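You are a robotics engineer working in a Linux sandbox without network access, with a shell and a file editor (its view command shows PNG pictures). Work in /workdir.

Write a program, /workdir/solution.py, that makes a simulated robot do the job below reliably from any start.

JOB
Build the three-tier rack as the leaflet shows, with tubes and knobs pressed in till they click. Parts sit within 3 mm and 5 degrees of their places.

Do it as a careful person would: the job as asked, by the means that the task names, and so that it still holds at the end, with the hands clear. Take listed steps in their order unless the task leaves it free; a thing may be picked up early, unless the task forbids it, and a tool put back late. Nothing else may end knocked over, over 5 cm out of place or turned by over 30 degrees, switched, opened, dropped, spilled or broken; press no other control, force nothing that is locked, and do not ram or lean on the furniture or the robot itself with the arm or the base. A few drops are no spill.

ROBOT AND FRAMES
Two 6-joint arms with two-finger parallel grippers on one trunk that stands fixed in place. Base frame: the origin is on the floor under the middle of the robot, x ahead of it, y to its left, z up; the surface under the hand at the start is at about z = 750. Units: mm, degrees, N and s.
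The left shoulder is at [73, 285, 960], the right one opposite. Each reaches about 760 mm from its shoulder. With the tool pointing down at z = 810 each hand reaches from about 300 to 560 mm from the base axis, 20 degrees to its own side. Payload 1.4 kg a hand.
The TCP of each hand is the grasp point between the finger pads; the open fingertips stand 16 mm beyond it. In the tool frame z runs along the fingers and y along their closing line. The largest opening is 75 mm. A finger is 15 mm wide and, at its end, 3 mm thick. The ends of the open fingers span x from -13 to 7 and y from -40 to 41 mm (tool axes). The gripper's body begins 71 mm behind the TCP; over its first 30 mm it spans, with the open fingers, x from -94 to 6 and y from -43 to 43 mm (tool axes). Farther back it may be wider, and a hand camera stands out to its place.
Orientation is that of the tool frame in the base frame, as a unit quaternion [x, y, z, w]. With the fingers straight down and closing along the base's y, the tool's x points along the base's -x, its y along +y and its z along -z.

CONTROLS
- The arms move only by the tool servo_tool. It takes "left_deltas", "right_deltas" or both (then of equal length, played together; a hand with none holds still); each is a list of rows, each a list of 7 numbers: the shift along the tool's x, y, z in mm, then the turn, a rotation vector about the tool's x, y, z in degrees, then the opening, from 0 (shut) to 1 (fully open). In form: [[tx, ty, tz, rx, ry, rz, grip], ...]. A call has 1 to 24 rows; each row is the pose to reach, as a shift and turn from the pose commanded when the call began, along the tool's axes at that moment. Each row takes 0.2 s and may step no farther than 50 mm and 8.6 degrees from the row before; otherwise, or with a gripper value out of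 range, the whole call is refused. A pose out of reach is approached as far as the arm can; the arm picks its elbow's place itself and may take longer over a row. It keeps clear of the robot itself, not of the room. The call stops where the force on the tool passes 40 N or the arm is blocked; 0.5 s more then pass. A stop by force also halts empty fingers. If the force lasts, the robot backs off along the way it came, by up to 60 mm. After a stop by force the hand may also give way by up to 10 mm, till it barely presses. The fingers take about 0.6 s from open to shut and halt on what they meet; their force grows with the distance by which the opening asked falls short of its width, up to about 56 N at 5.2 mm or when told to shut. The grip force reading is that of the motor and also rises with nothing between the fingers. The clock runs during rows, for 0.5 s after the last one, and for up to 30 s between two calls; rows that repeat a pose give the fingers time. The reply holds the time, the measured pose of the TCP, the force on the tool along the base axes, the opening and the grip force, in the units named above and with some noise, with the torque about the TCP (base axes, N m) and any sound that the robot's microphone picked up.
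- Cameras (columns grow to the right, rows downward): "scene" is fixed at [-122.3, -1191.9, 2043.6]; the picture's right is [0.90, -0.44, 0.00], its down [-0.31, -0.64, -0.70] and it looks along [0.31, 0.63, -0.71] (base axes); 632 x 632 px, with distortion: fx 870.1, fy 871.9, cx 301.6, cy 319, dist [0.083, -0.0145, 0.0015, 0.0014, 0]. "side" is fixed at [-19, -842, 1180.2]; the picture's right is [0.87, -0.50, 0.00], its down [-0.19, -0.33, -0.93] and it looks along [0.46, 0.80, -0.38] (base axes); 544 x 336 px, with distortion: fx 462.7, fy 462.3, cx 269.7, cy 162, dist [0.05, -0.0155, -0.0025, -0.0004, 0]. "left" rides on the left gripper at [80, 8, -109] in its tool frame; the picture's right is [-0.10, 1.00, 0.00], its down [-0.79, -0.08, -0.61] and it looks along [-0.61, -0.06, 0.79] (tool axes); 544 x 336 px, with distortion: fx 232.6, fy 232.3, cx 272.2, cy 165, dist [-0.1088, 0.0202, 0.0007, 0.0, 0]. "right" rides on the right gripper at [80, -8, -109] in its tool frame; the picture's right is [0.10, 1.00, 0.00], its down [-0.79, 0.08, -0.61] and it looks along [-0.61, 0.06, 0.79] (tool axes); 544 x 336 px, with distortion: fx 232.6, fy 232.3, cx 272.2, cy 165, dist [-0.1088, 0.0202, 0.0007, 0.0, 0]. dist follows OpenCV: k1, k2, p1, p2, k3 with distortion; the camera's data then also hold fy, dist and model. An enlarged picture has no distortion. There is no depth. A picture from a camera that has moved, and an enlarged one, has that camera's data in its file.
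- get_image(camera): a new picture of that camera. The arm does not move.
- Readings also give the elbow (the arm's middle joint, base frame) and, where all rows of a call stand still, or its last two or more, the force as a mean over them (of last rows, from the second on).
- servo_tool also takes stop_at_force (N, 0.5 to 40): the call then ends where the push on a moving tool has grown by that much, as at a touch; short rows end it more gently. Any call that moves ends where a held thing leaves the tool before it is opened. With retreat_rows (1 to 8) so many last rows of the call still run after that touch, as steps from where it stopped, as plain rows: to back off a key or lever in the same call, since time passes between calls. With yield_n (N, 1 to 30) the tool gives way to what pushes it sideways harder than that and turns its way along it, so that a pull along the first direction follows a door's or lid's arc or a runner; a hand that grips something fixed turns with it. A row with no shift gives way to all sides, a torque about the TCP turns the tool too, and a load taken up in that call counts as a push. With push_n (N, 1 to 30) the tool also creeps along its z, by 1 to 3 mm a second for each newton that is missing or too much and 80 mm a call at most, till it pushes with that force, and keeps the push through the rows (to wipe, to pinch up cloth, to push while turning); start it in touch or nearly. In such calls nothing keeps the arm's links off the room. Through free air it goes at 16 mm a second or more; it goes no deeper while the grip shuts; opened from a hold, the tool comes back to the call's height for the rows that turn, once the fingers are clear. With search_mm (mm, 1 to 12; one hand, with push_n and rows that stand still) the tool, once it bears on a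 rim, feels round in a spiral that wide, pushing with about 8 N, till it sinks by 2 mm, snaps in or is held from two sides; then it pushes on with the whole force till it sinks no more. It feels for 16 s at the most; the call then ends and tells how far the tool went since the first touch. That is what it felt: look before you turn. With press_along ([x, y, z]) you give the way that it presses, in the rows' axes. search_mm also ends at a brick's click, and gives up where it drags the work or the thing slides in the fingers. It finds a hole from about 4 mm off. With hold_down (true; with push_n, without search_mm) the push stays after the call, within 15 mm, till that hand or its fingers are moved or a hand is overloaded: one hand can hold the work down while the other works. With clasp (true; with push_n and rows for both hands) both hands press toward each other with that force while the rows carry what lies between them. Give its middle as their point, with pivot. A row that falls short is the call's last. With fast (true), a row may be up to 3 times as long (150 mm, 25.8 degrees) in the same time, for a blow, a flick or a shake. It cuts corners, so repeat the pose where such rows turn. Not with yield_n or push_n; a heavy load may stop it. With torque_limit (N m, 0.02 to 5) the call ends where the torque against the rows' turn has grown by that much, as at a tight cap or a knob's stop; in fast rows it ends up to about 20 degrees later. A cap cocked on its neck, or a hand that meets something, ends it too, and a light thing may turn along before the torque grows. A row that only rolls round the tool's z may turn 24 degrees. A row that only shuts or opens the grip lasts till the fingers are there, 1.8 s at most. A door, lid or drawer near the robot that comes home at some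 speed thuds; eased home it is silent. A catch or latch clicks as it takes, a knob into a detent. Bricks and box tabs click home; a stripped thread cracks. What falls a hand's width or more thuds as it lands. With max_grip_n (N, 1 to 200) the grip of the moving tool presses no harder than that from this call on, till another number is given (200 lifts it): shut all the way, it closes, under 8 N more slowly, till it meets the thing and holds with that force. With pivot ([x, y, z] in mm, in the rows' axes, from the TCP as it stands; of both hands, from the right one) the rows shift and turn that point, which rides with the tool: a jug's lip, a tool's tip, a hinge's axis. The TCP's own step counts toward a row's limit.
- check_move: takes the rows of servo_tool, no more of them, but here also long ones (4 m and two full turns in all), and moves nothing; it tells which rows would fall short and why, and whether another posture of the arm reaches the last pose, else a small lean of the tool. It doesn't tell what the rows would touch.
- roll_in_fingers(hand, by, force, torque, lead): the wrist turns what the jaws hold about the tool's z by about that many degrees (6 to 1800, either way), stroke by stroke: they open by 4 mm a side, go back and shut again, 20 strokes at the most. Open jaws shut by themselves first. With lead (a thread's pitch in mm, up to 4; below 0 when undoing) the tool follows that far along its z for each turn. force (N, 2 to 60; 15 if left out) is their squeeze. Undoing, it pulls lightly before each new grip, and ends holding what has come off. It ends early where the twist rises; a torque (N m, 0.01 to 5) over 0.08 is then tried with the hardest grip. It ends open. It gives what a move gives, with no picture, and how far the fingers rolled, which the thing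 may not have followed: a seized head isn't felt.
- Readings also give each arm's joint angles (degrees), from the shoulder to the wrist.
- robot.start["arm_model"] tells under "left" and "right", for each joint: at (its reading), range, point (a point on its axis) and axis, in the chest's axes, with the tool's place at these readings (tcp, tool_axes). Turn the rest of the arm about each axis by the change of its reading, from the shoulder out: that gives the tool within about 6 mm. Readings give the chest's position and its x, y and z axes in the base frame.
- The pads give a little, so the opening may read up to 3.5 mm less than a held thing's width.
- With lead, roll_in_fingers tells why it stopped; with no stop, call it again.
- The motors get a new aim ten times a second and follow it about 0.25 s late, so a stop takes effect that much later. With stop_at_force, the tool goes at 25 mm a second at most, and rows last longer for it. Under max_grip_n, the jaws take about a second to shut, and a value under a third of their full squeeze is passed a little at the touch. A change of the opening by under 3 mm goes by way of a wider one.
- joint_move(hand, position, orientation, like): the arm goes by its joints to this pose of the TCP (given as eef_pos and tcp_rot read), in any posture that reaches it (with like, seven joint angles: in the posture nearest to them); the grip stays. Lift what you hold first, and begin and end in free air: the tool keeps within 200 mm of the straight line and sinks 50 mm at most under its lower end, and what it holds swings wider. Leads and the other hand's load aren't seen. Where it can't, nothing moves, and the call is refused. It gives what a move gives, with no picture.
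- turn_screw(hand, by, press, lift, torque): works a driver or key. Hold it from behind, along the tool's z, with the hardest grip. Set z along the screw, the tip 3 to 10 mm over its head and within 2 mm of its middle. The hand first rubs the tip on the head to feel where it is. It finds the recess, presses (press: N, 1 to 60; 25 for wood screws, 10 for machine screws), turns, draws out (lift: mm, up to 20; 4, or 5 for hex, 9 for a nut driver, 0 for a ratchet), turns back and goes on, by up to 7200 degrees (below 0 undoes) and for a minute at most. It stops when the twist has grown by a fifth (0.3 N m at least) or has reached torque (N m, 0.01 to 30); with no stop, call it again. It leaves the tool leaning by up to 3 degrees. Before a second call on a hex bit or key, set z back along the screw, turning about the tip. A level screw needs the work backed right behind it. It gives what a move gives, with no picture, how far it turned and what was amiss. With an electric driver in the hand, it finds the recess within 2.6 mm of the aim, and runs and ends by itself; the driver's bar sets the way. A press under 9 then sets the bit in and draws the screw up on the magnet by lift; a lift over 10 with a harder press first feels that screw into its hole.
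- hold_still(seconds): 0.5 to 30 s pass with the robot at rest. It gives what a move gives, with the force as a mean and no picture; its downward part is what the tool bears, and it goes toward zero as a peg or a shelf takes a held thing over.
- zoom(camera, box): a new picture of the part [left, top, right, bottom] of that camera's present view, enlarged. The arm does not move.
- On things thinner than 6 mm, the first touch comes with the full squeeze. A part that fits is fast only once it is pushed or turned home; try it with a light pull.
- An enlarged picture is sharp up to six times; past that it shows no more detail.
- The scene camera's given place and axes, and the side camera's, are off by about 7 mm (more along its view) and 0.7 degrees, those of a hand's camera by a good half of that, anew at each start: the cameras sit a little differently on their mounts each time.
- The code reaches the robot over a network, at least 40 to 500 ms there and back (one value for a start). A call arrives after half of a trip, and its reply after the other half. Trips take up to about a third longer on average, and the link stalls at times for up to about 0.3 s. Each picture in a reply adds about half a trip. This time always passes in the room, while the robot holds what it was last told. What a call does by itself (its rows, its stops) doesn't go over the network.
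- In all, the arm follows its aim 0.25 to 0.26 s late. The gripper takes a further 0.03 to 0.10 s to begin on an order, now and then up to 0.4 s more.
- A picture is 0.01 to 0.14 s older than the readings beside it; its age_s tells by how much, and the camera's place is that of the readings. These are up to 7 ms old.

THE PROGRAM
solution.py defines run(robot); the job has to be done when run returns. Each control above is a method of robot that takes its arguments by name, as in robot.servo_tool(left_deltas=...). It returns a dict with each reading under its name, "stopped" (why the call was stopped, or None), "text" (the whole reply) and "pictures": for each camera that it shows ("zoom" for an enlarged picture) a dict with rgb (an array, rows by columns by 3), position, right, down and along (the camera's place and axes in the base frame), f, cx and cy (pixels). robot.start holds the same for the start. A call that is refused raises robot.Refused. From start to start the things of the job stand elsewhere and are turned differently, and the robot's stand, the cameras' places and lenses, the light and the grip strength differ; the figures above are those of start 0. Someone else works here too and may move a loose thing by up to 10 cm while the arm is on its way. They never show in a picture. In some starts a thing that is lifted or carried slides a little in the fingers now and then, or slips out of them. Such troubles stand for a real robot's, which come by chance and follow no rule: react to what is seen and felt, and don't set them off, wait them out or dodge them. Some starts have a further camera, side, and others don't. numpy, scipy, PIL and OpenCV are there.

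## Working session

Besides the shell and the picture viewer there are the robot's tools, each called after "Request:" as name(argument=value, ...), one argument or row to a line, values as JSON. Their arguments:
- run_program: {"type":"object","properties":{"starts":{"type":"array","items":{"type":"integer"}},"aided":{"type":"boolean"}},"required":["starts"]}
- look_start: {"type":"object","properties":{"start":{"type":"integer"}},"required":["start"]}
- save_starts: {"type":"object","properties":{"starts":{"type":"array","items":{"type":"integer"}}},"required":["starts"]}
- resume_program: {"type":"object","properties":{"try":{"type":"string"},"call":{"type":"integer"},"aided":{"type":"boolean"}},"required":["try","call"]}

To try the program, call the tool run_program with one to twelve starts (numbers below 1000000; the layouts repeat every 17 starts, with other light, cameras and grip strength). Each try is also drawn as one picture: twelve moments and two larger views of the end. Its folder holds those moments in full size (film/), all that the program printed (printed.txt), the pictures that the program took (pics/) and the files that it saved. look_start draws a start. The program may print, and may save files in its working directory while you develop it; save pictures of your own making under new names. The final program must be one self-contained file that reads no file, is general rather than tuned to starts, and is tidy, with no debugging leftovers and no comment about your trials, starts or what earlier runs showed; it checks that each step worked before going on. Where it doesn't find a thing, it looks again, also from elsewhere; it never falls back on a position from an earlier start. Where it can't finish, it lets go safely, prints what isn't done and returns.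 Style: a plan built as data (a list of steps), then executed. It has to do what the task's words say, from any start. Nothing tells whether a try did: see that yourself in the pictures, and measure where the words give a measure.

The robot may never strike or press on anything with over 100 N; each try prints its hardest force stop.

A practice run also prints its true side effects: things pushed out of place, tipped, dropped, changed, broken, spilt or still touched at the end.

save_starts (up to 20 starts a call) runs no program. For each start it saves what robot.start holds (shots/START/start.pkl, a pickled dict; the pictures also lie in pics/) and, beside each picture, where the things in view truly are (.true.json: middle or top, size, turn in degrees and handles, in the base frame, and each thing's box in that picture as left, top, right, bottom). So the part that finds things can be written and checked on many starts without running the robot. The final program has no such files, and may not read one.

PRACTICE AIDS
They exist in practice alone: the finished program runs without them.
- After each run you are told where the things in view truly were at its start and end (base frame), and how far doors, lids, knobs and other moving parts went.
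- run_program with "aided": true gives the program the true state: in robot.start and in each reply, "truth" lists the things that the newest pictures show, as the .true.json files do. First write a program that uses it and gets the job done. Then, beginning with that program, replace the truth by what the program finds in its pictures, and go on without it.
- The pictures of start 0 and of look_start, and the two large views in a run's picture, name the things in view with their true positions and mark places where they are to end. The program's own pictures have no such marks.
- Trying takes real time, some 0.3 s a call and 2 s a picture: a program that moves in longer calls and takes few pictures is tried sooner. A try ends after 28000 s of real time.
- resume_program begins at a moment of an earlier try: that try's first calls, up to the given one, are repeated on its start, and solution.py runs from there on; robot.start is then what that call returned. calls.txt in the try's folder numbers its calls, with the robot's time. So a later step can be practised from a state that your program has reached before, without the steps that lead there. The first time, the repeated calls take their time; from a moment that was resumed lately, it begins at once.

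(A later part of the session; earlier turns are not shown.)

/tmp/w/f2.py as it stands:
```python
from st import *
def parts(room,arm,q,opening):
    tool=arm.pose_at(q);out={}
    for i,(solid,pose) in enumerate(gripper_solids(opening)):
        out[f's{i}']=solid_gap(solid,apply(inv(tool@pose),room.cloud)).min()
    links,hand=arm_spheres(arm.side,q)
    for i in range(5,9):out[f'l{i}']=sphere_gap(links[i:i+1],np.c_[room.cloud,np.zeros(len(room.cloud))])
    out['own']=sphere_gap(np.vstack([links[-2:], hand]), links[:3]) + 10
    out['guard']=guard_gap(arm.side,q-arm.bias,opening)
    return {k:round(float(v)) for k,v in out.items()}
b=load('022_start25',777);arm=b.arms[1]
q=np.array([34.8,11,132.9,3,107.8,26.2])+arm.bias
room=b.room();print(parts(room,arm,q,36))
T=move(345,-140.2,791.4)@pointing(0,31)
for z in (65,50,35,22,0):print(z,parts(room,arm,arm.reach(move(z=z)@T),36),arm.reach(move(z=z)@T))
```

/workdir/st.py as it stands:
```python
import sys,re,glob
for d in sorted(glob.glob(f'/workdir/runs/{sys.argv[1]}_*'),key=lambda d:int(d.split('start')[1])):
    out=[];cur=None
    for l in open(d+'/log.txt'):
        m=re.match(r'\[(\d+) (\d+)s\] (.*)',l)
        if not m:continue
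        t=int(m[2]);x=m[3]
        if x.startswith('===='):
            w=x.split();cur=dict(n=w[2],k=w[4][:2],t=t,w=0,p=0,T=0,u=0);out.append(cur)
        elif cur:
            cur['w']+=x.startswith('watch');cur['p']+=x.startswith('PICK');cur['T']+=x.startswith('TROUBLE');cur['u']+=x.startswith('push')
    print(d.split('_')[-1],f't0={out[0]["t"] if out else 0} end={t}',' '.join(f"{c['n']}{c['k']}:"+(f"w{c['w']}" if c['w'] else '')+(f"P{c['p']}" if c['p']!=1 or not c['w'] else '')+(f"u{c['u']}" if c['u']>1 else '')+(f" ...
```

```bash
cd /workdir; cat src/g_bench.py
```

```text
# ---------------------------------------------------------------- the bench: what stands where, and looking for it

LOOSE_DRIFT = spread(2, 2, 1, 0.3, 0.3, 1.2)
RACK_DRIFT = spread(1.5, 1.5, 0.4, 0.15, 0.15, 0.8)
HELD_DRIFT = spread(1.5, 0.3, 1.5, 0.5, 1.2, 0.5)
SEATED_DOUBT = spread(0.4, 0.4, 0.4, 0.3, 0.3, 0.3)
SURVEY = [(8, 260, 985, -4), (52, 240, 985, -4), (36, 420, 985, 9), (-4, 420, 985, 12), (-36, 340, 985, 2),
          (-35, 180, 985, -8)]   # inward, out, height, lean
PARKED = (-15, 240, 1000, 25)
BENCH, MAP_CELL = ((160, 730), (-560, 720)), 5
GOOD_FIT, FAIR_FIT, SURE_FIT = 0.48, 0.53, 0.63
WIDER_SEARCHES = [(1, 1, 0), (11, 0, 0), (11, 0, 7), (11, 0, -7), (11, 1, 0), (11, 0, 15), (11, 0, -15), (11, 2, 0),
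                  (11, 0, 25), (11, 0, -25)]   # added drift, rank of the match to start from, turn

Rating = namedtuple("Rating", "merit quality states")   # of a fit; the merit is less the farther it is from what was expected


class Part(Node):
    """A part that is loose, held by a hand, or seated on a tray."""

    def __init__(self, kind, pose):
        self.kind, self.shape = kind, kind.shape
        self.set_loose(pose)
        self.doubtful = bool(self.fall)     # it has yet to be examined

    def set_loose(self, pose):
        kind = self.kind
        self.pose, self.parent, self.seat = pose, None, None
        self.fall = kind.fall_of(pose)
        self.cov = spread(7, 7, 5, 14, 14, 10) if self.fall else spread(7, 7, kind.ground[1], kind.wobble, kind.wobble, 5)
        self.drift, self.lay = LOOSE_DRIFT, pose

    def set_held(self, hand, pose):
        """In the fingers it can slide and turn about the grasp point."""
        lever = np.eye(6)
        lever[:3, 3:] = np.cross(np.eye(3), pose[:3, 3]).T * RAD
        self.lay, self.pose, self.parent, self.seat = self.world(), pose, hand, None
        self.drift = lever @ HELD_DRIFT @ lever.T
        self.cov = 3 * self.drift

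    def set_seated(self, goal):
        self.pose, self.parent, self.seat = goal.pose, goal.tray, goal
        self.cov, self.drift = SEATED_DOUBT, 0.0

    def swivel(self, angle):
        """Turn it about the fingers' closing line if it is held, or else about the vertical."""
        self.pose = ry(angle) @ self.pose if self.parent else nudge(self.pose, [0, 0, 0, 0, 0, angle])

    def attitude(self):
        """The very way in which a fallen part lies, or lay before it was taken."""
        return self.fall._replace(pose=laid(self.shape, self.lay if self.parent else self.pose))

    def in_block(self):
        return self.kind is TUBE and self.parent is None and self.fall is None

    def middle(self):
        return apply(self.world(), self.shape.middle)

    def corners(self, margin=0.0):
        corners = self.shape.bounds.corners
        return apply(self.world(), corners + margin * np.sign(corners - self.shape.middle))

    def bottom(self):
        return apply(self.world(), self.shape.corners)[:, 2].min()

    @property
    def sunk_to(self):
        """A tube that stands loose has its stub hidden in the block."""
        return self.pose[2, 3] - 1 if self.in_block() else -math.inf


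def grid(xs, ys, cell, heights):
    return np.array(np.meshgrid(np.arange(*xs, cell), np.arange(*ys, cell), heights), float).reshape(3, -1).T


class Bench:
    def __init__(self, robot):
        self.arms = [Arm(robot, "left"), Arm(robot, "right")]
        self.parts, self.lost, self.phantoms, self.may_lie = [], [], [], {KNOB}
        self.fixtures, self.space, self.block = np.zeros((0, 3)), None, None
        self.floor = TABLE + 115    # nothing is known below this till the bench has been surveyed
        self.furniture, self.furniture_known = furniture(box((470, 540), (-355, -145))), False

    def other(self, arm):
        return self.arms[arm is self.arms[0]]

    def room(self, without=(), bystander=None):
        clouds = [apply(p.world(), p.shape.cloud) for p in self.parts if p not in without]
        spheres = bystander and np.vstack(arm_spheres(bystander.side, bystander.q))
        return Room(np.vstack([self.fixtures, *clouds]), self.floor, self.furniture, spheres)

    # ---- getting about

    def travel(self, arm, goal):
        """Go to a posture by a clear way; the other arm is sent aside if it is in the way."""
        arm.forget_look()
        load, opening = arm.load(), arm.opening if arm.held else max(arm.opening, arm.grip)
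        for last_try in (False, True):
            room = self.room([arm.held], self.other(arm))
            in_the_way = Room(room.cloud[:0], 0, [], room.bystander).clearance(arm, goal, opening, load) < 10
            way = None if in_the_way and not last_try else room.route(arm, goal, opening, load)
            if way:
                return arm.follow(way, 30 if arm.held else 42)
            if last_try or norm(goal - posture(arm.side, *PARKED)) < 1:
                raise Trouble(f"there is no clear way for the {arm.name} hand")
            self.park(self.other(arm))

    def park(self, arm):
        goal = posture(arm.side, *PARKED)
        if np.abs(goal - arm.aim).max() > 1:
            self.travel(arm, goal)

    # ---- looking

    def view(self, arm, points=None):
        picture = arm.photograph(points)
        grippers = arm.solids()[:5] + self.other(arm).solids()
        view = View(picture, arm.hand, arm.mount, grippers, None if points is None else arm.balance)
        if points is None:
            arm.balance = (arm.balance[0] if arm.balance else view.cast, view.grey)
        return view

    def fit(self, views, *groups, helpers=(), least=GOOD_FIT):
        """Fit groups of parts to the views, and say whether each group is recognised.

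        Unless they are plainly where they were expected, the best of several wider searches counts.
        """
        parts = [*itertools.chain(*groups), *helpers]
        movers = list(dict.fromkeys(part.lineage()[-1] if part.seat else part for part in parts))
        first = Fit(views, parts, self.parts)

        def rate(fit):
            quality = min(fit.quality(*group) for group in groups)
            return Rating(quality - np.clip(0.012 * (first.surprise() - 4), 0, 0.1), quality, snapshot(fit.nodes))

        best = rate(first)
        if best.quality > max(least, SURE_FIT) and first.surprise() < 4:
            return True
        for widen, rank, turn in WIDER_SEARCHES:
            restore(first.before)
            for mover in movers:
                mover.cov = mover.cov + widen * mover.drift
            movers[0].swivel(turn)
            rating = rate(Fit(views, parts, self.parts, rank))
            if rating.merit > best.merit + 0.02:
                best = rating
            elif best.quality > SURE_FIT and rating.merit > best.merit - 0.02:
                break
        restore(best.states if best.quality > least else first.before)
        return best.quality > least

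    def fit_afresh(self, views, part, poses, others=()):
        """Fit a loose part starting from each of these poses, and keep the best outcome. Gives its quality."""
        hands, results = snapshot(view.hand for view in views), []
        for pose in poses:
            part.set_loose(pose)
            fit = Fit(views, [part], [*self.parts, *others])
            results.append((fit.quality(part) * (fit.shown(part) > 0.55), part.pose))
            restore(hands)
        quality, pose = max(results, key=lambda result: result[0])
        part.set_loose(pose)
        return quality

    def discover(self, arm, view, kind, postures, places, count):
        """New parts of a kind in a whole view, each confirmed in an enlarged picture."""
        def convincing(view, part, turns, least):
            quality = self.fit_afresh([view], part, [part.pose @ turn for turn in turns], found)
            return quality > least and colour_share(view, part) > 0.4 and self.plausible(part, found)

        found = []
        for _, pose in sightings(view, kind, postures, places, 2 * count + 6):
            part = Part(kind, pose)
            if len(found) < count and self.plausible(part, found) and convincing(view, part, [np.eye(4)], 0.25):
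                if convincing(self.view(arm, part.corners(14)), part, kind.lookalikes, kind.convincing):
                    found.append(part)
        return found

    def examine(self, part):
        """Settle from several sides how a fallen part lies; seen end-on it looks much the same either way round."""
        kind, middle, views = part.kind, part.middle(), []
        part.doubtful = False
        for arm in self.arms:
            for q in self.varied_postures(arm, middle, 2):
                self.travel(arm, q)
                views.append(self.view(arm, part.corners(18)).kept())
        poses = [move(*middle - apply(pose, part.shape.middle)) @ pose
                 for fall in [None, *kind.falls] for pose in kind.postures(30, fall)]
        if views and (self.fit_afresh(views, part, poses) < FAIR_FIT or not self.on_bench(part)):
            self.lose(part)
            self.phantoms.append(part)
        part.cov = LOOSE_DRIFT

    def plausible(self, part, others):
        """Whether a part can be there: on the bench, not in the place of another, and not where one was felt for in vain."""
        def coincides(other):
            apart = 28 if other.kind is part.kind else min(0.9 * other.shape.radius, part.shape.radius, 30)
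            return norm(other.middle() - part.middle()) < apart

        grounded = -9 < part.bottom() - TABLE < 30 or not all(arm.calibrated for arm in self.arms)
        in_vain = sum(coincides(p) for p in self.phantoms if p.kind is part.kind and p.fall is part.fall)
        return grounded and self.on_bench(part) and in_vain < 2 and not any(map(coincides, self.parts + others))

    def on_bench(self, part):
        """The block of tubes shows where the table's edge and the furniture are, and where alone tubes stand."""
        if self.furniture_known and min(solid_gap(solid, part.middle()[None]) for solid in self.furniture) < 0:
            return False
        ray = np.zeros(2) if self.block is None else (part.middle() - self.block)[:2]
        return norm(ray) < 170 if part.in_block() else ray[0] > -310

    def missing(self, kind):
        return kind.count - sum(part.kind is kind for part in self.parts)

    def scan(self, arm, kinds, around=None, thorough=True):
        """Take one whole picture and note the parts in it that are still missing; if thorough, fallen ones too."""
        view = self.view(arm)
        centre, reach = (view.pose()[:2, 3], 400) if around is None else (around[:2], 140)
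        for kind, lying in itertools.product(kinds, (False, True)):
            if self.missing(kind) and (not lying or thorough and kind in self.may_lie and kind.falls):
                step, places = int(np.clip(600 / kind.shape.radius, 6, 15)), grid(*BENCH, kind.cell, TABLE + kind.ground[0])
                postures = [pose for fall in (kind.falls if lying else [None]) for pose in kind.postures(step, fall)]
                places = places[norm(places[:, :2] - centre) < reach]
                self.parts += self.discover(arm, view, kind, postures, places, self.missing(kind))
        return view.kept()

    def tour(self, arms, turn=0):
        """Take each arm through the survey postures, turned by so many degrees; yields the arm at each."""
        for arm in arms:
            for inward, out, height, lean in SURVEY:
                choices = [posture(arm.side, inward + turn, out - back, height + rise, lean + rise / 4)
                           for rise in (0, 50, 100) for back in (0, 30, 60, 90)]
                clear = (q for q in choices if joint_room(q) > 1 and self.room().clearance(arm, q, FULL_OPENING) > ROOMY)
                if (q := next(clear, None)) is not None:
                    self.travel(arm, q)
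                    yield arm
            self.park(arm)

    def search(self, kinds, turns=(0, -14, 14)):
        """Look about till nothing of these kinds is missing."""
        for turn in turns:
            stops = self.tour(self.arms, turn)
            while any(self.missing(kind) for kind in kinds) and (arm := next(stops, None)):
                self.scan(arm, kinds)

    def lose(self, part):
        self.parts.remove(part)
        self.lost.append(part)
        self.may_lie.add(part.kind)

    def locate(self, arm, part):
        """Measure a loose part from where the hand is. If it has gone, look for it round about."""
        if self.fit([self.view(arm, part.corners(16))], [part], least=part.kind.convincing - 0.04):
            return part
        self.lose(part)
        before = list(self.parts)
        self.scan(arm, [part.kind], part.middle())
        found = [p for p in self.parts if p not in before]
        if not found:
            raise Trouble(f"the {part.kind.name} is not where it was")
        return found[0]

    def find_rack(self, arm, tray):
        """Look round about for one of the rack's trays, and take the whole rack to be where that is seen."""
        kind, root, expected = tray.kind, tray.lineage()[-1], tray.world()
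        places = grid(*np.add.outer(expected[:2, 3], (-130, 131)), kind.cell, expected[2, 3] - kind.stand)
        for _, pose in sightings(self.view(arm), kind, kind.postures(6), places, 3):
            before = snapshot([root])
            twin = pose if pose[:3, 0] @ expected[:3, 0] > 0 else pose @ rz(180)
            root.pose, root.cov = twin @ inv(expected) @ root.pose, spread(7, 7, 1, 0.5, 0.5, 5)
            if self.fit([self.view(arm, tray.corners(16))], [tray], least=SURE_FIT):
                return
            restore(before)

    # ---- calibration

    def calibrate(self):
        """Find each camera's place from its own fingers, and the joints' bias from views of the green tray."""
        for arm in self.arms:
            self.find_mount(arm, self.view(arm))
        self.park(self.arms[1])
        for _ in range(4):
            try:
                return self.find_bias()
            except Trouble as trouble:
                print("Calibrating again:", trouble)
                self.parts = []
        raise Trouble("the arms could not be calibrated")

    def find_mount(self, arm, view):
        fingers = Node(np.eye(4), spread(4, 4, 4, 0.3, 0.3, 0.3), parent=Node(np.eye(4), np.eye(6) * 1e-6))
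        fingers.shape, fingers.sunk_to = fingers_shape(arm.opening), -math.inf
        view.hand, view.mount, view.grippers = fingers.parent, arm.nominal_mount, []
        if Fit([view], [fingers]).quality(fingers) > 0.6:
            arm.mount = inv(fingers.pose) @ arm.nominal_mount

    def varied_postures(self, arm, target, count):
        """Postures as unlike each other as may be, from which the camera sees the target clear of the fingers."""
        heading, sight = bearing(target - arm_base(arm.side)), (arm.mount @ rx(19))[:3, 2]
        choices = []
        for turn, lean, roll, distance in itertools.product((0, -25, 25, -50, 50), (15, 0, 30), (0, -20, 20), (300, 350)):
            axes = pointing(heading + turn, lean) @ rx(roll)
            tool = move(*(target - apply(axes, arm.mount[:3, 3] + distance * sight))) @ axes
            q = inverse(arm.side, tool)
            if strain(q) < 3 and self.room().clearance(arm, q, FULL_OPENING) > ROOMY:
                choices.append(q)
        chosen = choices[:1]
        while len(chosen) < min(count, len(choices)):
            chosen.append(max(choices, key=lambda q: min(norm(q - other) for other in chosen)))
        return chosen[:1] + sorted(chosen[1:], key=lambda q: q[5])

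    def find_bias(self):
        """The left arm looks first and last, which shows that the tray has stayed where it was."""
        self.scan(self.arms[0], [GREEN])
        self.search([GREEN])
        if self.missing(GREEN):
            raise Trouble("the green tray is nowhere to be seen")
        sights = []
        for arm, share in zip([*self.arms, self.arms[0]], (slice(5), slice(6), slice(-1, None))):
            self.park(self.other(arm))
            for q in self.varied_postures(arm, self.parts[0].middle(), 6)[share]:
                self.travel(arm, q)
                if not any(a is arm for a, _, _ in sights):
                    self.find_mount(arm, self.view(arm, apply(arm.hand.pose, box((7,), (-55, 55), (-35, 25)))))
                self.parts[0].cov = spread(7, 7, 7, 2.5, 2.5, 2.5)
                tray = self.locate(arm, self.parts[0])
                sights.append((arm, arm.reading, inv(arm.hand.pose) @ tray.pose))
                misfits = self.solve_bias(sights, tray)
        if not all(arm.calibrated for arm in self.arms) or (misfits > 5).sum() > 1 or misfits[-1] > 5:
            raise Trouble("the views of the green tray disagree")

    def solve_bias(self, sights, tray):
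        """Set biases and footings so that all sights agree on one tray, level on the table. Gives their misfits."""
        posts, doubt = [(*post, 0) for post in POSTS], np.r_[np.tile(np.r_[BIAS_DOUBT, FOOTING_DOUBT], 2), [100] * 6]

        def unpack(x):
            return {arm: (own[:6], move(*footing_rates(arm.side) @ own[:6]) @ nudge(base, own[6:]) @ inv(base))
                    for arm, own in zip(self.arms, x[:24].reshape(2, 12)) for base in [move(*arm_base(arm.side))]}

        def misfits(x):
            pose, errors, result = nudge(tray.pose, x[24:]), unpack(x), []
            for arm, reading, seen in sights:
                world = errors[arm][1] @ forward(arm.side, reading + errors[arm][0]) @ seen
                twin = pose if world[:3, 0] @ pose[:3, 0] > 0 else pose @ rz(180)
                shift, turn = np.split(offset(world, twin), 2)
                result.append(np.r_[shift, 4 * turn])
            return np.array(result), apply(pose, posts)[:, 2] - TABLE - GREEN.stand

        def residuals(scaled):
            scatter, heights = misfits(scaled * doubt)
            scatter /= (1 + (norm(scatter)[:, None] / 3) ** 2) ** 0.3
            return np.r_[scatter.ravel(), np.arctan(heights / 2) * 8, scaled]

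        x = least_squares(residuals, np.zeros(30), x_scale="jac", ftol=1e-4).x * doubt
        scatter = misfits(x)[0]
        tray.pose = nudge(tray.pose, x[24:])
        for arm, (bias, footing) in unpack(x).items():
            arm.aim, arm.bias, arm.footing = arm.aim + bias - arm.bias, bias, footing
            arm.calibrated = sum(a is arm for a, _, _ in sights) >= 4
            arm.forget_look()
        return norm(scatter)

    # ---- the survey

    def survey(self):
        """Find all parts, what they stand in, and the bare table."""
        views = []
        for arm in self.tour(self.arms[::-1]):
            views.append(self.scan(arm, KINDS, thorough=False))
            self.note_block()
        self.search(KINDS, turns=(-14,))
        self.note_block()
        self.floor = TABLE + 55
        self.note_stands()
        self.map_table(views)

    def note_block(self):
        places = [part.pose[:3, 3] for part in self.parts if part.in_block()]
        if len(places) > 2:
            self.block = np.median(places, 0)
            self.parts = [part for part in self.parts if self.on_bench(part)]
        if not self.missing(TUBE):
            self.furniture, self.furniture_known = furniture([np.mean(places, 0)[:2]]), True
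            self.parts = [part for part in self.parts if self.on_bench(part)]

    def note_stands(self):
        """The tubes stand in a block and each divider in a holder."""
        holder = grid((-20, 21), (-9, 10), 6, TABLE + 19)
        tops = [holder + (*part.pose[:2, 3], 0) for part in self.parts if part.kind is DIVIDER]
        if places := [part.pose[:2, 3] for part in self.parts if part.in_block()]:
            low, high = np.min(places, 0) - (75, 20), np.max(places, 0) + 20
            tops.append(box(*np.linspace(low, high, 32).T, [TABLE + 22]))
        self.fixtures = np.vstack([self.fixtures, *tops])

    def map_table(self, views):
        """For each point of the table, the distance to the nearest one that is not bare or just under a loose part."""
        points = grid(*BENCH, MAP_CELL, TABLE)
        votes = np.zeros(len(points))
        for view in views:
            pixels = view.project(points)
            clear = view.clear_of([(part.shape.bounds, part.world()) for part in self.parts] + view.grippers)
            verdict = sample(clear * (2 * view.likeness(TABLE_COLOUR) - 1), pixels[None].astype(np.float32))[0]
            votes += verdict * view.lens.covers(pixels) * (norm(points[:, :2] - view.pose()[:2, 3]) < 400)
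        for part in self.parts:
            if part.bottom() < TABLE + 5 and part.kind in (GREEN, CUP, KNOB):
                votes += 0.3 * (solid_gap(part.shape.bounds, apply(inv(part.world()), points)) < 45)
        bare = cv2.medianBlur((votes > 0.2).astype(np.uint8).reshape(-1, len(range(*BENCH[0], MAP_CELL))), 5)
        self.space = MAP_CELL * cv2.distanceTransform(np.pad(bare, 1), cv2.DIST_L2, 5)[1:-1, 1:-1]

    def bare_around(self, points):
        """How far the bare table extends round each of these points."""
        cells = np.rint((points[..., :2] - [BENCH[0][0], BENCH[1][0]]) / MAP_CELL).astype(int)
        columns, rows = np.moveaxis(np.clip(cells, 0, np.array(self.space.shape[::-1]) - 1), -1, 0)
        return self.space[rows, columns]
```

```bash
cd /workdir; cat /tmp/w/fr4.py; cat /tmp/w/st.py; cat /tmp/w/m2.py; cat dry.py
```

```text
from st import *
rng=np.random.default_rng(0)
def lag(q,true=False):
    f=chain(-1,q);a=norm(f[3][:2,3]-f[1][:2,3])
    return np.array([.29,.19+.67*a/400,.57,.49,.42,.36])
def trial(q0,policy,tol):
    J=jacobian(-1,q0);Ji=np.linalg.inv(J);d=lag(q0)*rng.normal(1,.1,6);bias=rng.normal(0,.06,6);W=np.array([1,1,1,2,2,2])
    dq=Ji@np.r_[0,0,-22,0,0,0];q=-dq+rng.normal(0,.1,6);way=np.where(abs(dq)>.12,np.sign(dq),rng.choice([-1,1],6))
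    def send(cs,q):
        for i,c in enumerate(cs):
            t=c+bias+Ji@(rng.normal(size=6)*[1,1,1,.25,.25,.25])*(1 if i==len(cs)-1 else .7);q=np.clip(q,t-d,t+d)
        return q
    L=np.array([.27,.7,.4,.5,.43,.33]) if policy=='old' else lag(q0)*policy[0]
    q=send([-dq*s+L*way for s in(.88,.68,.48,.28,.1,0)],q);first=norm((J@q)[:3]);trim=np.zeros(6);n=0;worst=first;c=L*way
    if policy=='old':
        for n in range(4):
            if norm((J@q)[:3])<tol or n==3:break
            e=-q;off=abs(e)>.1;same=np.sign(e)==way;trim=trim+off*np.where(same,1,.3)*e;way=np.where(off,np.sign(e),way);c=L*way+trim;q=send([c]*2,q);worst=max(worst,norm((J@q)[:3]))
        q=send([c]*2,q)
    else:
        _,damp,thr,gain,rows=policy;lev=norm(J[:3].T)+60*RAD;extra=np.zeros(6);way=np.zeros(6)
        for n in range(9):
            if norm((J@q)[:3])<tol*(1+.12*n) or n==8:break
            m=-(J@q)*W;A=J*W[:,None];e=np.linalg.solve(A.T@A+damp*np.eye(6),A.T@m)
            off=abs(e)*lev>thr;new=np.sign(e)*off
            extra=np.where((new==way)&off,extra+gain*abs(e),0);way=new
            c=q+off*e+(L+extra)*way;q=send([c]*rows,q);worst=max(worst,norm((J@q)[:3]))
        q=send([q]*2,q)
    return first,norm((J@q)[:3]),n,worst
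for q0 in ([3.7,76,41.5,14,94,3.7],[2,67,49,24,92,5],[16,43,92,18,85,-4],[20,10,130,15,100,20]):
  q0=np.array(q0,float);print(q0)
  for pol in('old',(1,2,.7,.5,1),(.85,2,.7,.5,1),(.7,2,.7,.5,1),(.85,0,.7,.5,1),(.85,8,.7,.5,1),(.85,2,1.2,.5,1),(.85,2,.7,1,1),(.85,2,.7,.5,2)):
    R=np.array([trial(q0,pol,1.5) for _ in range(300)]);print('  ',pol,f'first {R[:,0].mean():.1f} final {R[:,1].mean():.2f} p95 {np.percentile(R[:,1],95):.1f} tries {R[:,2].mean():.1f} worst95 {np.percentile(R[:,3],95):.1f}')
import sys,os,glob;sys.path.insert(0,'/workdir');os.chdir('/tmp/w')
import solution as S
from solution import *
S._D.save=False;S.L=lambda *a:None
def load(run,which=-1):
    fs=sorted(glob.glob(f'/workdir/runs/{run}/state_*.pkl'));f=fs[which] if which<=0 else [x for x in fs if int(x[-8:-4])>=which][0]
    class R:Refused=KeyError
    n,calls,b=load_state(f,R);return b
def why(pl,arm,T,o):
    q=arm.reach(T)
    if strain(q)==math.inf:return None
    l,h=arm_spheres(arm.side,q)
    return f'str {strain(q):.1f} guard {guard_gap(arm.side,q-arm.bias,o):.0f} own {sphere_gap(np.vstack([l[-2:],h]),l[:3])+10:.0f} all {pl.room.clearance(arm,q,o):.0f}'
from st import *
exec(open('f2.py').read().split('b=load')[0].split('\n',1)[1])
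for call in(112,908,923,937,966):
  b=load('024_start63',call);ks=[c for c in b.loose(CUP) if c.middle()[0]<250]
  k=ks[0];pl=Planner(k,b.room([k]),-3);print(call,len(ks),k.middle(),k.pose[:3,2].round(2),round(bearing(k.pose[:3,0])))
  H=pl.holds(b.arms);R=[]
  for arm,g in H:
     T=k.world()@g.pose;q=arm.reach(T);tool=arm.pose_at(q)
     R.append((round(pl.room.clearance(arm,q,g.opening)),round(guard_gap(arm.side,q-arm.bias,g.opening)),round(pl.room.bounds_gap(apply(tool,np.vstack([apply(pose, solid.skin) for solid, pose in gripper_solids(g.opening)])))),g.opening,S._tool(T)))
  for r in sorted(R,reverse=True)[:3]:print('   ',r)
"""dry.py LAYOUT... : kinematic dry run of the plan (no vision) on true layouts with random knobs"""
import sys,os,json,time;os.makedirs('/tmp/w',exist_ok=True);os.chdir('/tmp/w');sys.path.insert(0,'/workdir')
import solution as S
from solution import *
import pickle
S._D.save=False;S._D.stop=99;S._save=lambda *a:None;S.draw_map=lambda *a:None
V=os.environ.get('V');LOG=[]
def L(*a):
    t=' '.join(map(str,a));LOG.append(t)
    if V and (V=='2' or not t.startswith(('travel','grip','watch','push','picked'))):print(t[:200],flush=True)
S.L=L
ref=pickle.load(open('/workdir/dryref.pkl','rb'))
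def make(n,seed):
    st=pickle.load(open(f'/workdir/shots/{n}/start.pkl','rb'))
    class R:start=st;Refused=KeyError
    b=Builder(R);T=json.load(open(f'/workdir/shots/{n}/pics/000_scene.true.json'))['things']
    sh=np.mean([t['centre'] for t in T if 'tube' in t['name']],0)[:2]-[532.5,-350]
    for t in T:
        k=[k for k in KINDS if k.name.split()[0] in t['name']];k=DIVIDER if 'divider' in t['name'] else k[0]
        z={TUBE:772,DIVIDER:758,CUP:750}.get(k,796);P=move(*t['centre'][:2],z)@rz(t['yaw'])
        if k is DIVIDER:P=move(*t['centre'][:2],z)@rz(90)
        if k is CUP:P=P@move(-4)
        b.parts.append(Part(k,P))
    rng=np.random.default_rng(seed*100+n);b.note_stands()
    if seed==0:
        for k in pickle.load(open("/workdir/knobs.pkl","rb"))[n]:
            if k[3]<20:b.parts.append(Part(KNOB,move(*k[:2],k[2]-2)))
    while b.missing(KNOB):
        p=rng.uniform((300,-450),(690,-60))
        if p[0]>630 and p[1]>-280:continue
        p+=sh
        if norm(b.room().cloud[:,:2]-p).min()>24:b.parts.append(Part(KNOB,move(*p,768)))
    b.space=cv2.warpAffine(ref,np.float32([[1,0,sh[0]/5],[0,1,sh[1]/5]]),ref.shape[::-1])
    b.floor=TABLE+55;b.block=np.r_[sh+[532.5,-350],772];b.furniture=furniture([sh+[532.5,-350]])
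    for a in b.arms:a.calibrated=True;a.note(posture(a.side,*PARKED));a.aim=a.q;a.command=a.q
    return b
ROWS=[0]
def send(s,cs):
    cs=list(cs);ROWS[0]+=len(cs)+3;s.command=cs[-1]
    s.opening=s.grip if s.grip>0 else s.grasp.width-1
    if not getattr(s,'pushing',0):s.note(cs[-1])
Arm.send=send;Arm.command_for=lambda s,q:q
def push(s,f,p):s.heard=True
Arm.push=push
Bench.view=lambda s,a,p=None:ROWS.__setitem__(0,ROWS[0]+2)
def nosearch(*a,**k):raise SystemExit('SEARCH '+[l for l in LOG if l.startswith('TROUBLE')][-1]+f' {sys.argv[1]} step {S._D.n}')
Bench.search=nosearch
Bench.fit=lambda s,*a,**k:True
ov=S.viewpoint;NOVIEW=[]
def vp(*a):
    r=ov(*a)
    if r is None:NOVIEW.append(S._D.n)
    return r
S.viewpoint=vp
if __name__=='__main__':
  for n in map(int,sys.argv[1:]):
    LOG.clear();NOVIEW.clear();ROWS[0]=0;t=time.time();b=make(n,int(os.environ.get('SEED',0)));S._D.n=-1;res='ok'
    try:
        b.site=choose_site(b,b.loose(GREEN)[0])
        for step in PLAN:b.perform(step)
        b.finish()
    except Trouble as e:res='FAIL'
    costs=[(l.split()[1][:2]+l.split(' cost ')[0].split()[-1][0].upper()+l.split(' cost ')[1].split()[0]+('*' if 'TABLE' in l else '')) for l in LOG if l.startswith('PICK')]
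    print(n,res,'step',S._D.n,f'{time.time()-t:.0f}s sim {ROWS[0]*.2:.0f}s site',b.site[:2,3],f'{bearing(b.site[:3,0]):.0f}','noview',NOVIEW,' '.join(costs),set(l[8:] for l in LOG if l.startswith('TROUBLE')),flush=True)
```

View /workdir/shots/12/pics/000_scene.png

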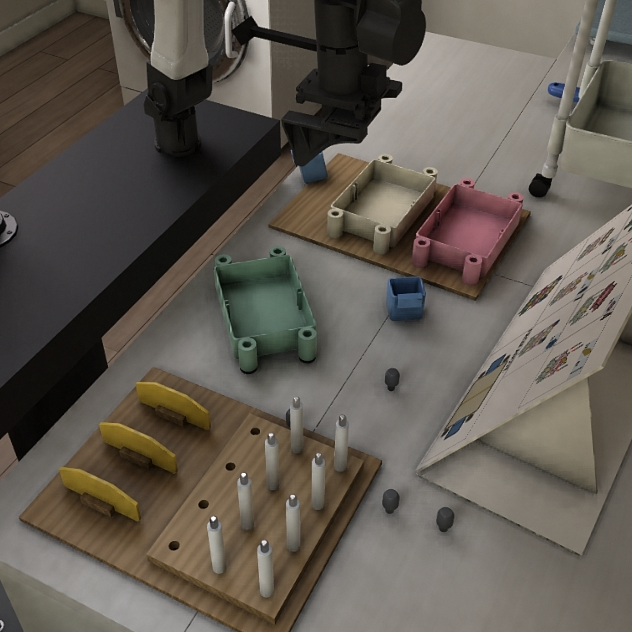

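```bash
cd /workdir; ls shots/12/pics; cat src/c_shapes.py | sed -n 150,213p
```

```text
000_left.json
000_left.png
000_left.true.json
000_right.json
000_right.png
000_right.true.json
000_scene.json
000_scene.png
000_scene.true.json
000_side.json
000_side.png
000_side.true.json
    shape.round_side((0, 0), (9, 13.7), (6.1, 18), 3)
    shape.circle(9, 0, count=24)
    shape.circle(6.1, 18, count=16)
    return shape.finish()


def divider_shape():
    """The origin is the middle of the flat lower edge; y is the long way."""
    shape = Shape(3)
    half = [(48.1, 0), (51, 4.2), (51, 32), (22, 46)]
    contour = half + [(-y, z) for y, z in half[::-1]]
    for x in (1.9, -1.9):
        shape.line([(x, y, z) for y, z in contour + contour[:1]])
    for y, z in contour:
        shape.line([(1.9, y, z), (-1.9, y, z)], 2)
    shape.solid([(x, y, z) for x in (1.9, -1.9) for y, z in contour])
    return shape.finish()


def cup_shape():
    """The origin is the middle of the bottom; the hook is on the side of +x."""
    shape = Shape(2.5)
    shape.line(rounded_rectangle(20, 23, 4.6, 44.7))
    shape.line(rounded_rectangle(17.5, 20.5, 2.1, 44.7))
    shape.line(rounded_rectangle(20, 23, 4.6, 1.2))
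    shape.walls(20, 23, 2.5, 0, 44.7)
    for sx, sy in itertools.product((1, -1), repeat=2):
        shape.round_side((15.4 * sx, 18.4 * sy), (4.6, 2), (4.6, 43.7), 14, (sx, sy))
    for y in (16, -16):
        shape.line([(17.4, y, 47.9), (28, y, 47.9), (28, y, 33.2), (25.3, y, 33.2), (25.3, y, 45.3), (20, y, 45.3)], 2)
    for x, z in ((17.4, 47.9), (28, 47.9), (28, 33.2)):
        shape.line([(x, -16, z), (x, 16, z)])
    shape.solid(box((17.4, 28), (-16, 16), (45.3, 47.9)))
    shape.solid(box((25.3, 28), (-16, 16), (33.2, 47.9)))
    return shape.finish()


FINGER = [Solid([(x, y, z) for x, z, thickness in corners for y in (0, thickness)]) for corners in (
    [(6.5, 12.8, 2.5), (-7, 15.6, 2.5), (-32, -16, 6.3), (7.7, -16, 6.3)],
    [(-32, -16, 6.3), (7.7, -16, 6.3), (-76, -64, 26), (8, -64, 26)])]
HAND_BODY = [Solid(box((-94, 7), (-45, 45), (-101, -62))), Solid(box((-85, -5), (-38, 38), (-205, -101))),
             Solid(box((-5, 95), (-20, 20), (-150, -125)))]
CAMERA_BODY = Solid(apply(move(92, 0, -124) @ ry(-38), box((-15, 15), (-23, 23), (-15, 15))))


def finger_poses(opening):
    return [move(y=opening / 2), move(y=-opening / 2) @ np.diag([1.0, -1, 1, 1])]


def fingers_shape(opening):
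    """The outline of the fingers as their own camera sees them."""
    shape = Shape(2)
    for pose in finger_poses(opening):
        shape.line(apply(pose, [(8, 21.5, -52.6), (7.7, 6.2, -15.6), (6.5, 2, 12.8), (6.5, 0, 12.8),
                                (-7, 0, 15.6), (-36.5, 0.75, -22)]))
    return shape


def gripper_solids(opening):
    """The gripper as (solid, pose in the tool frame), fingers first."""
    fingers = [(solid, pose) for pose in finger_poses(opening) for solid in FINGER]
    return fingers + [(solid, np.eye(4)) for solid in HAND_BODY + [CAMERA_BODY]]
```

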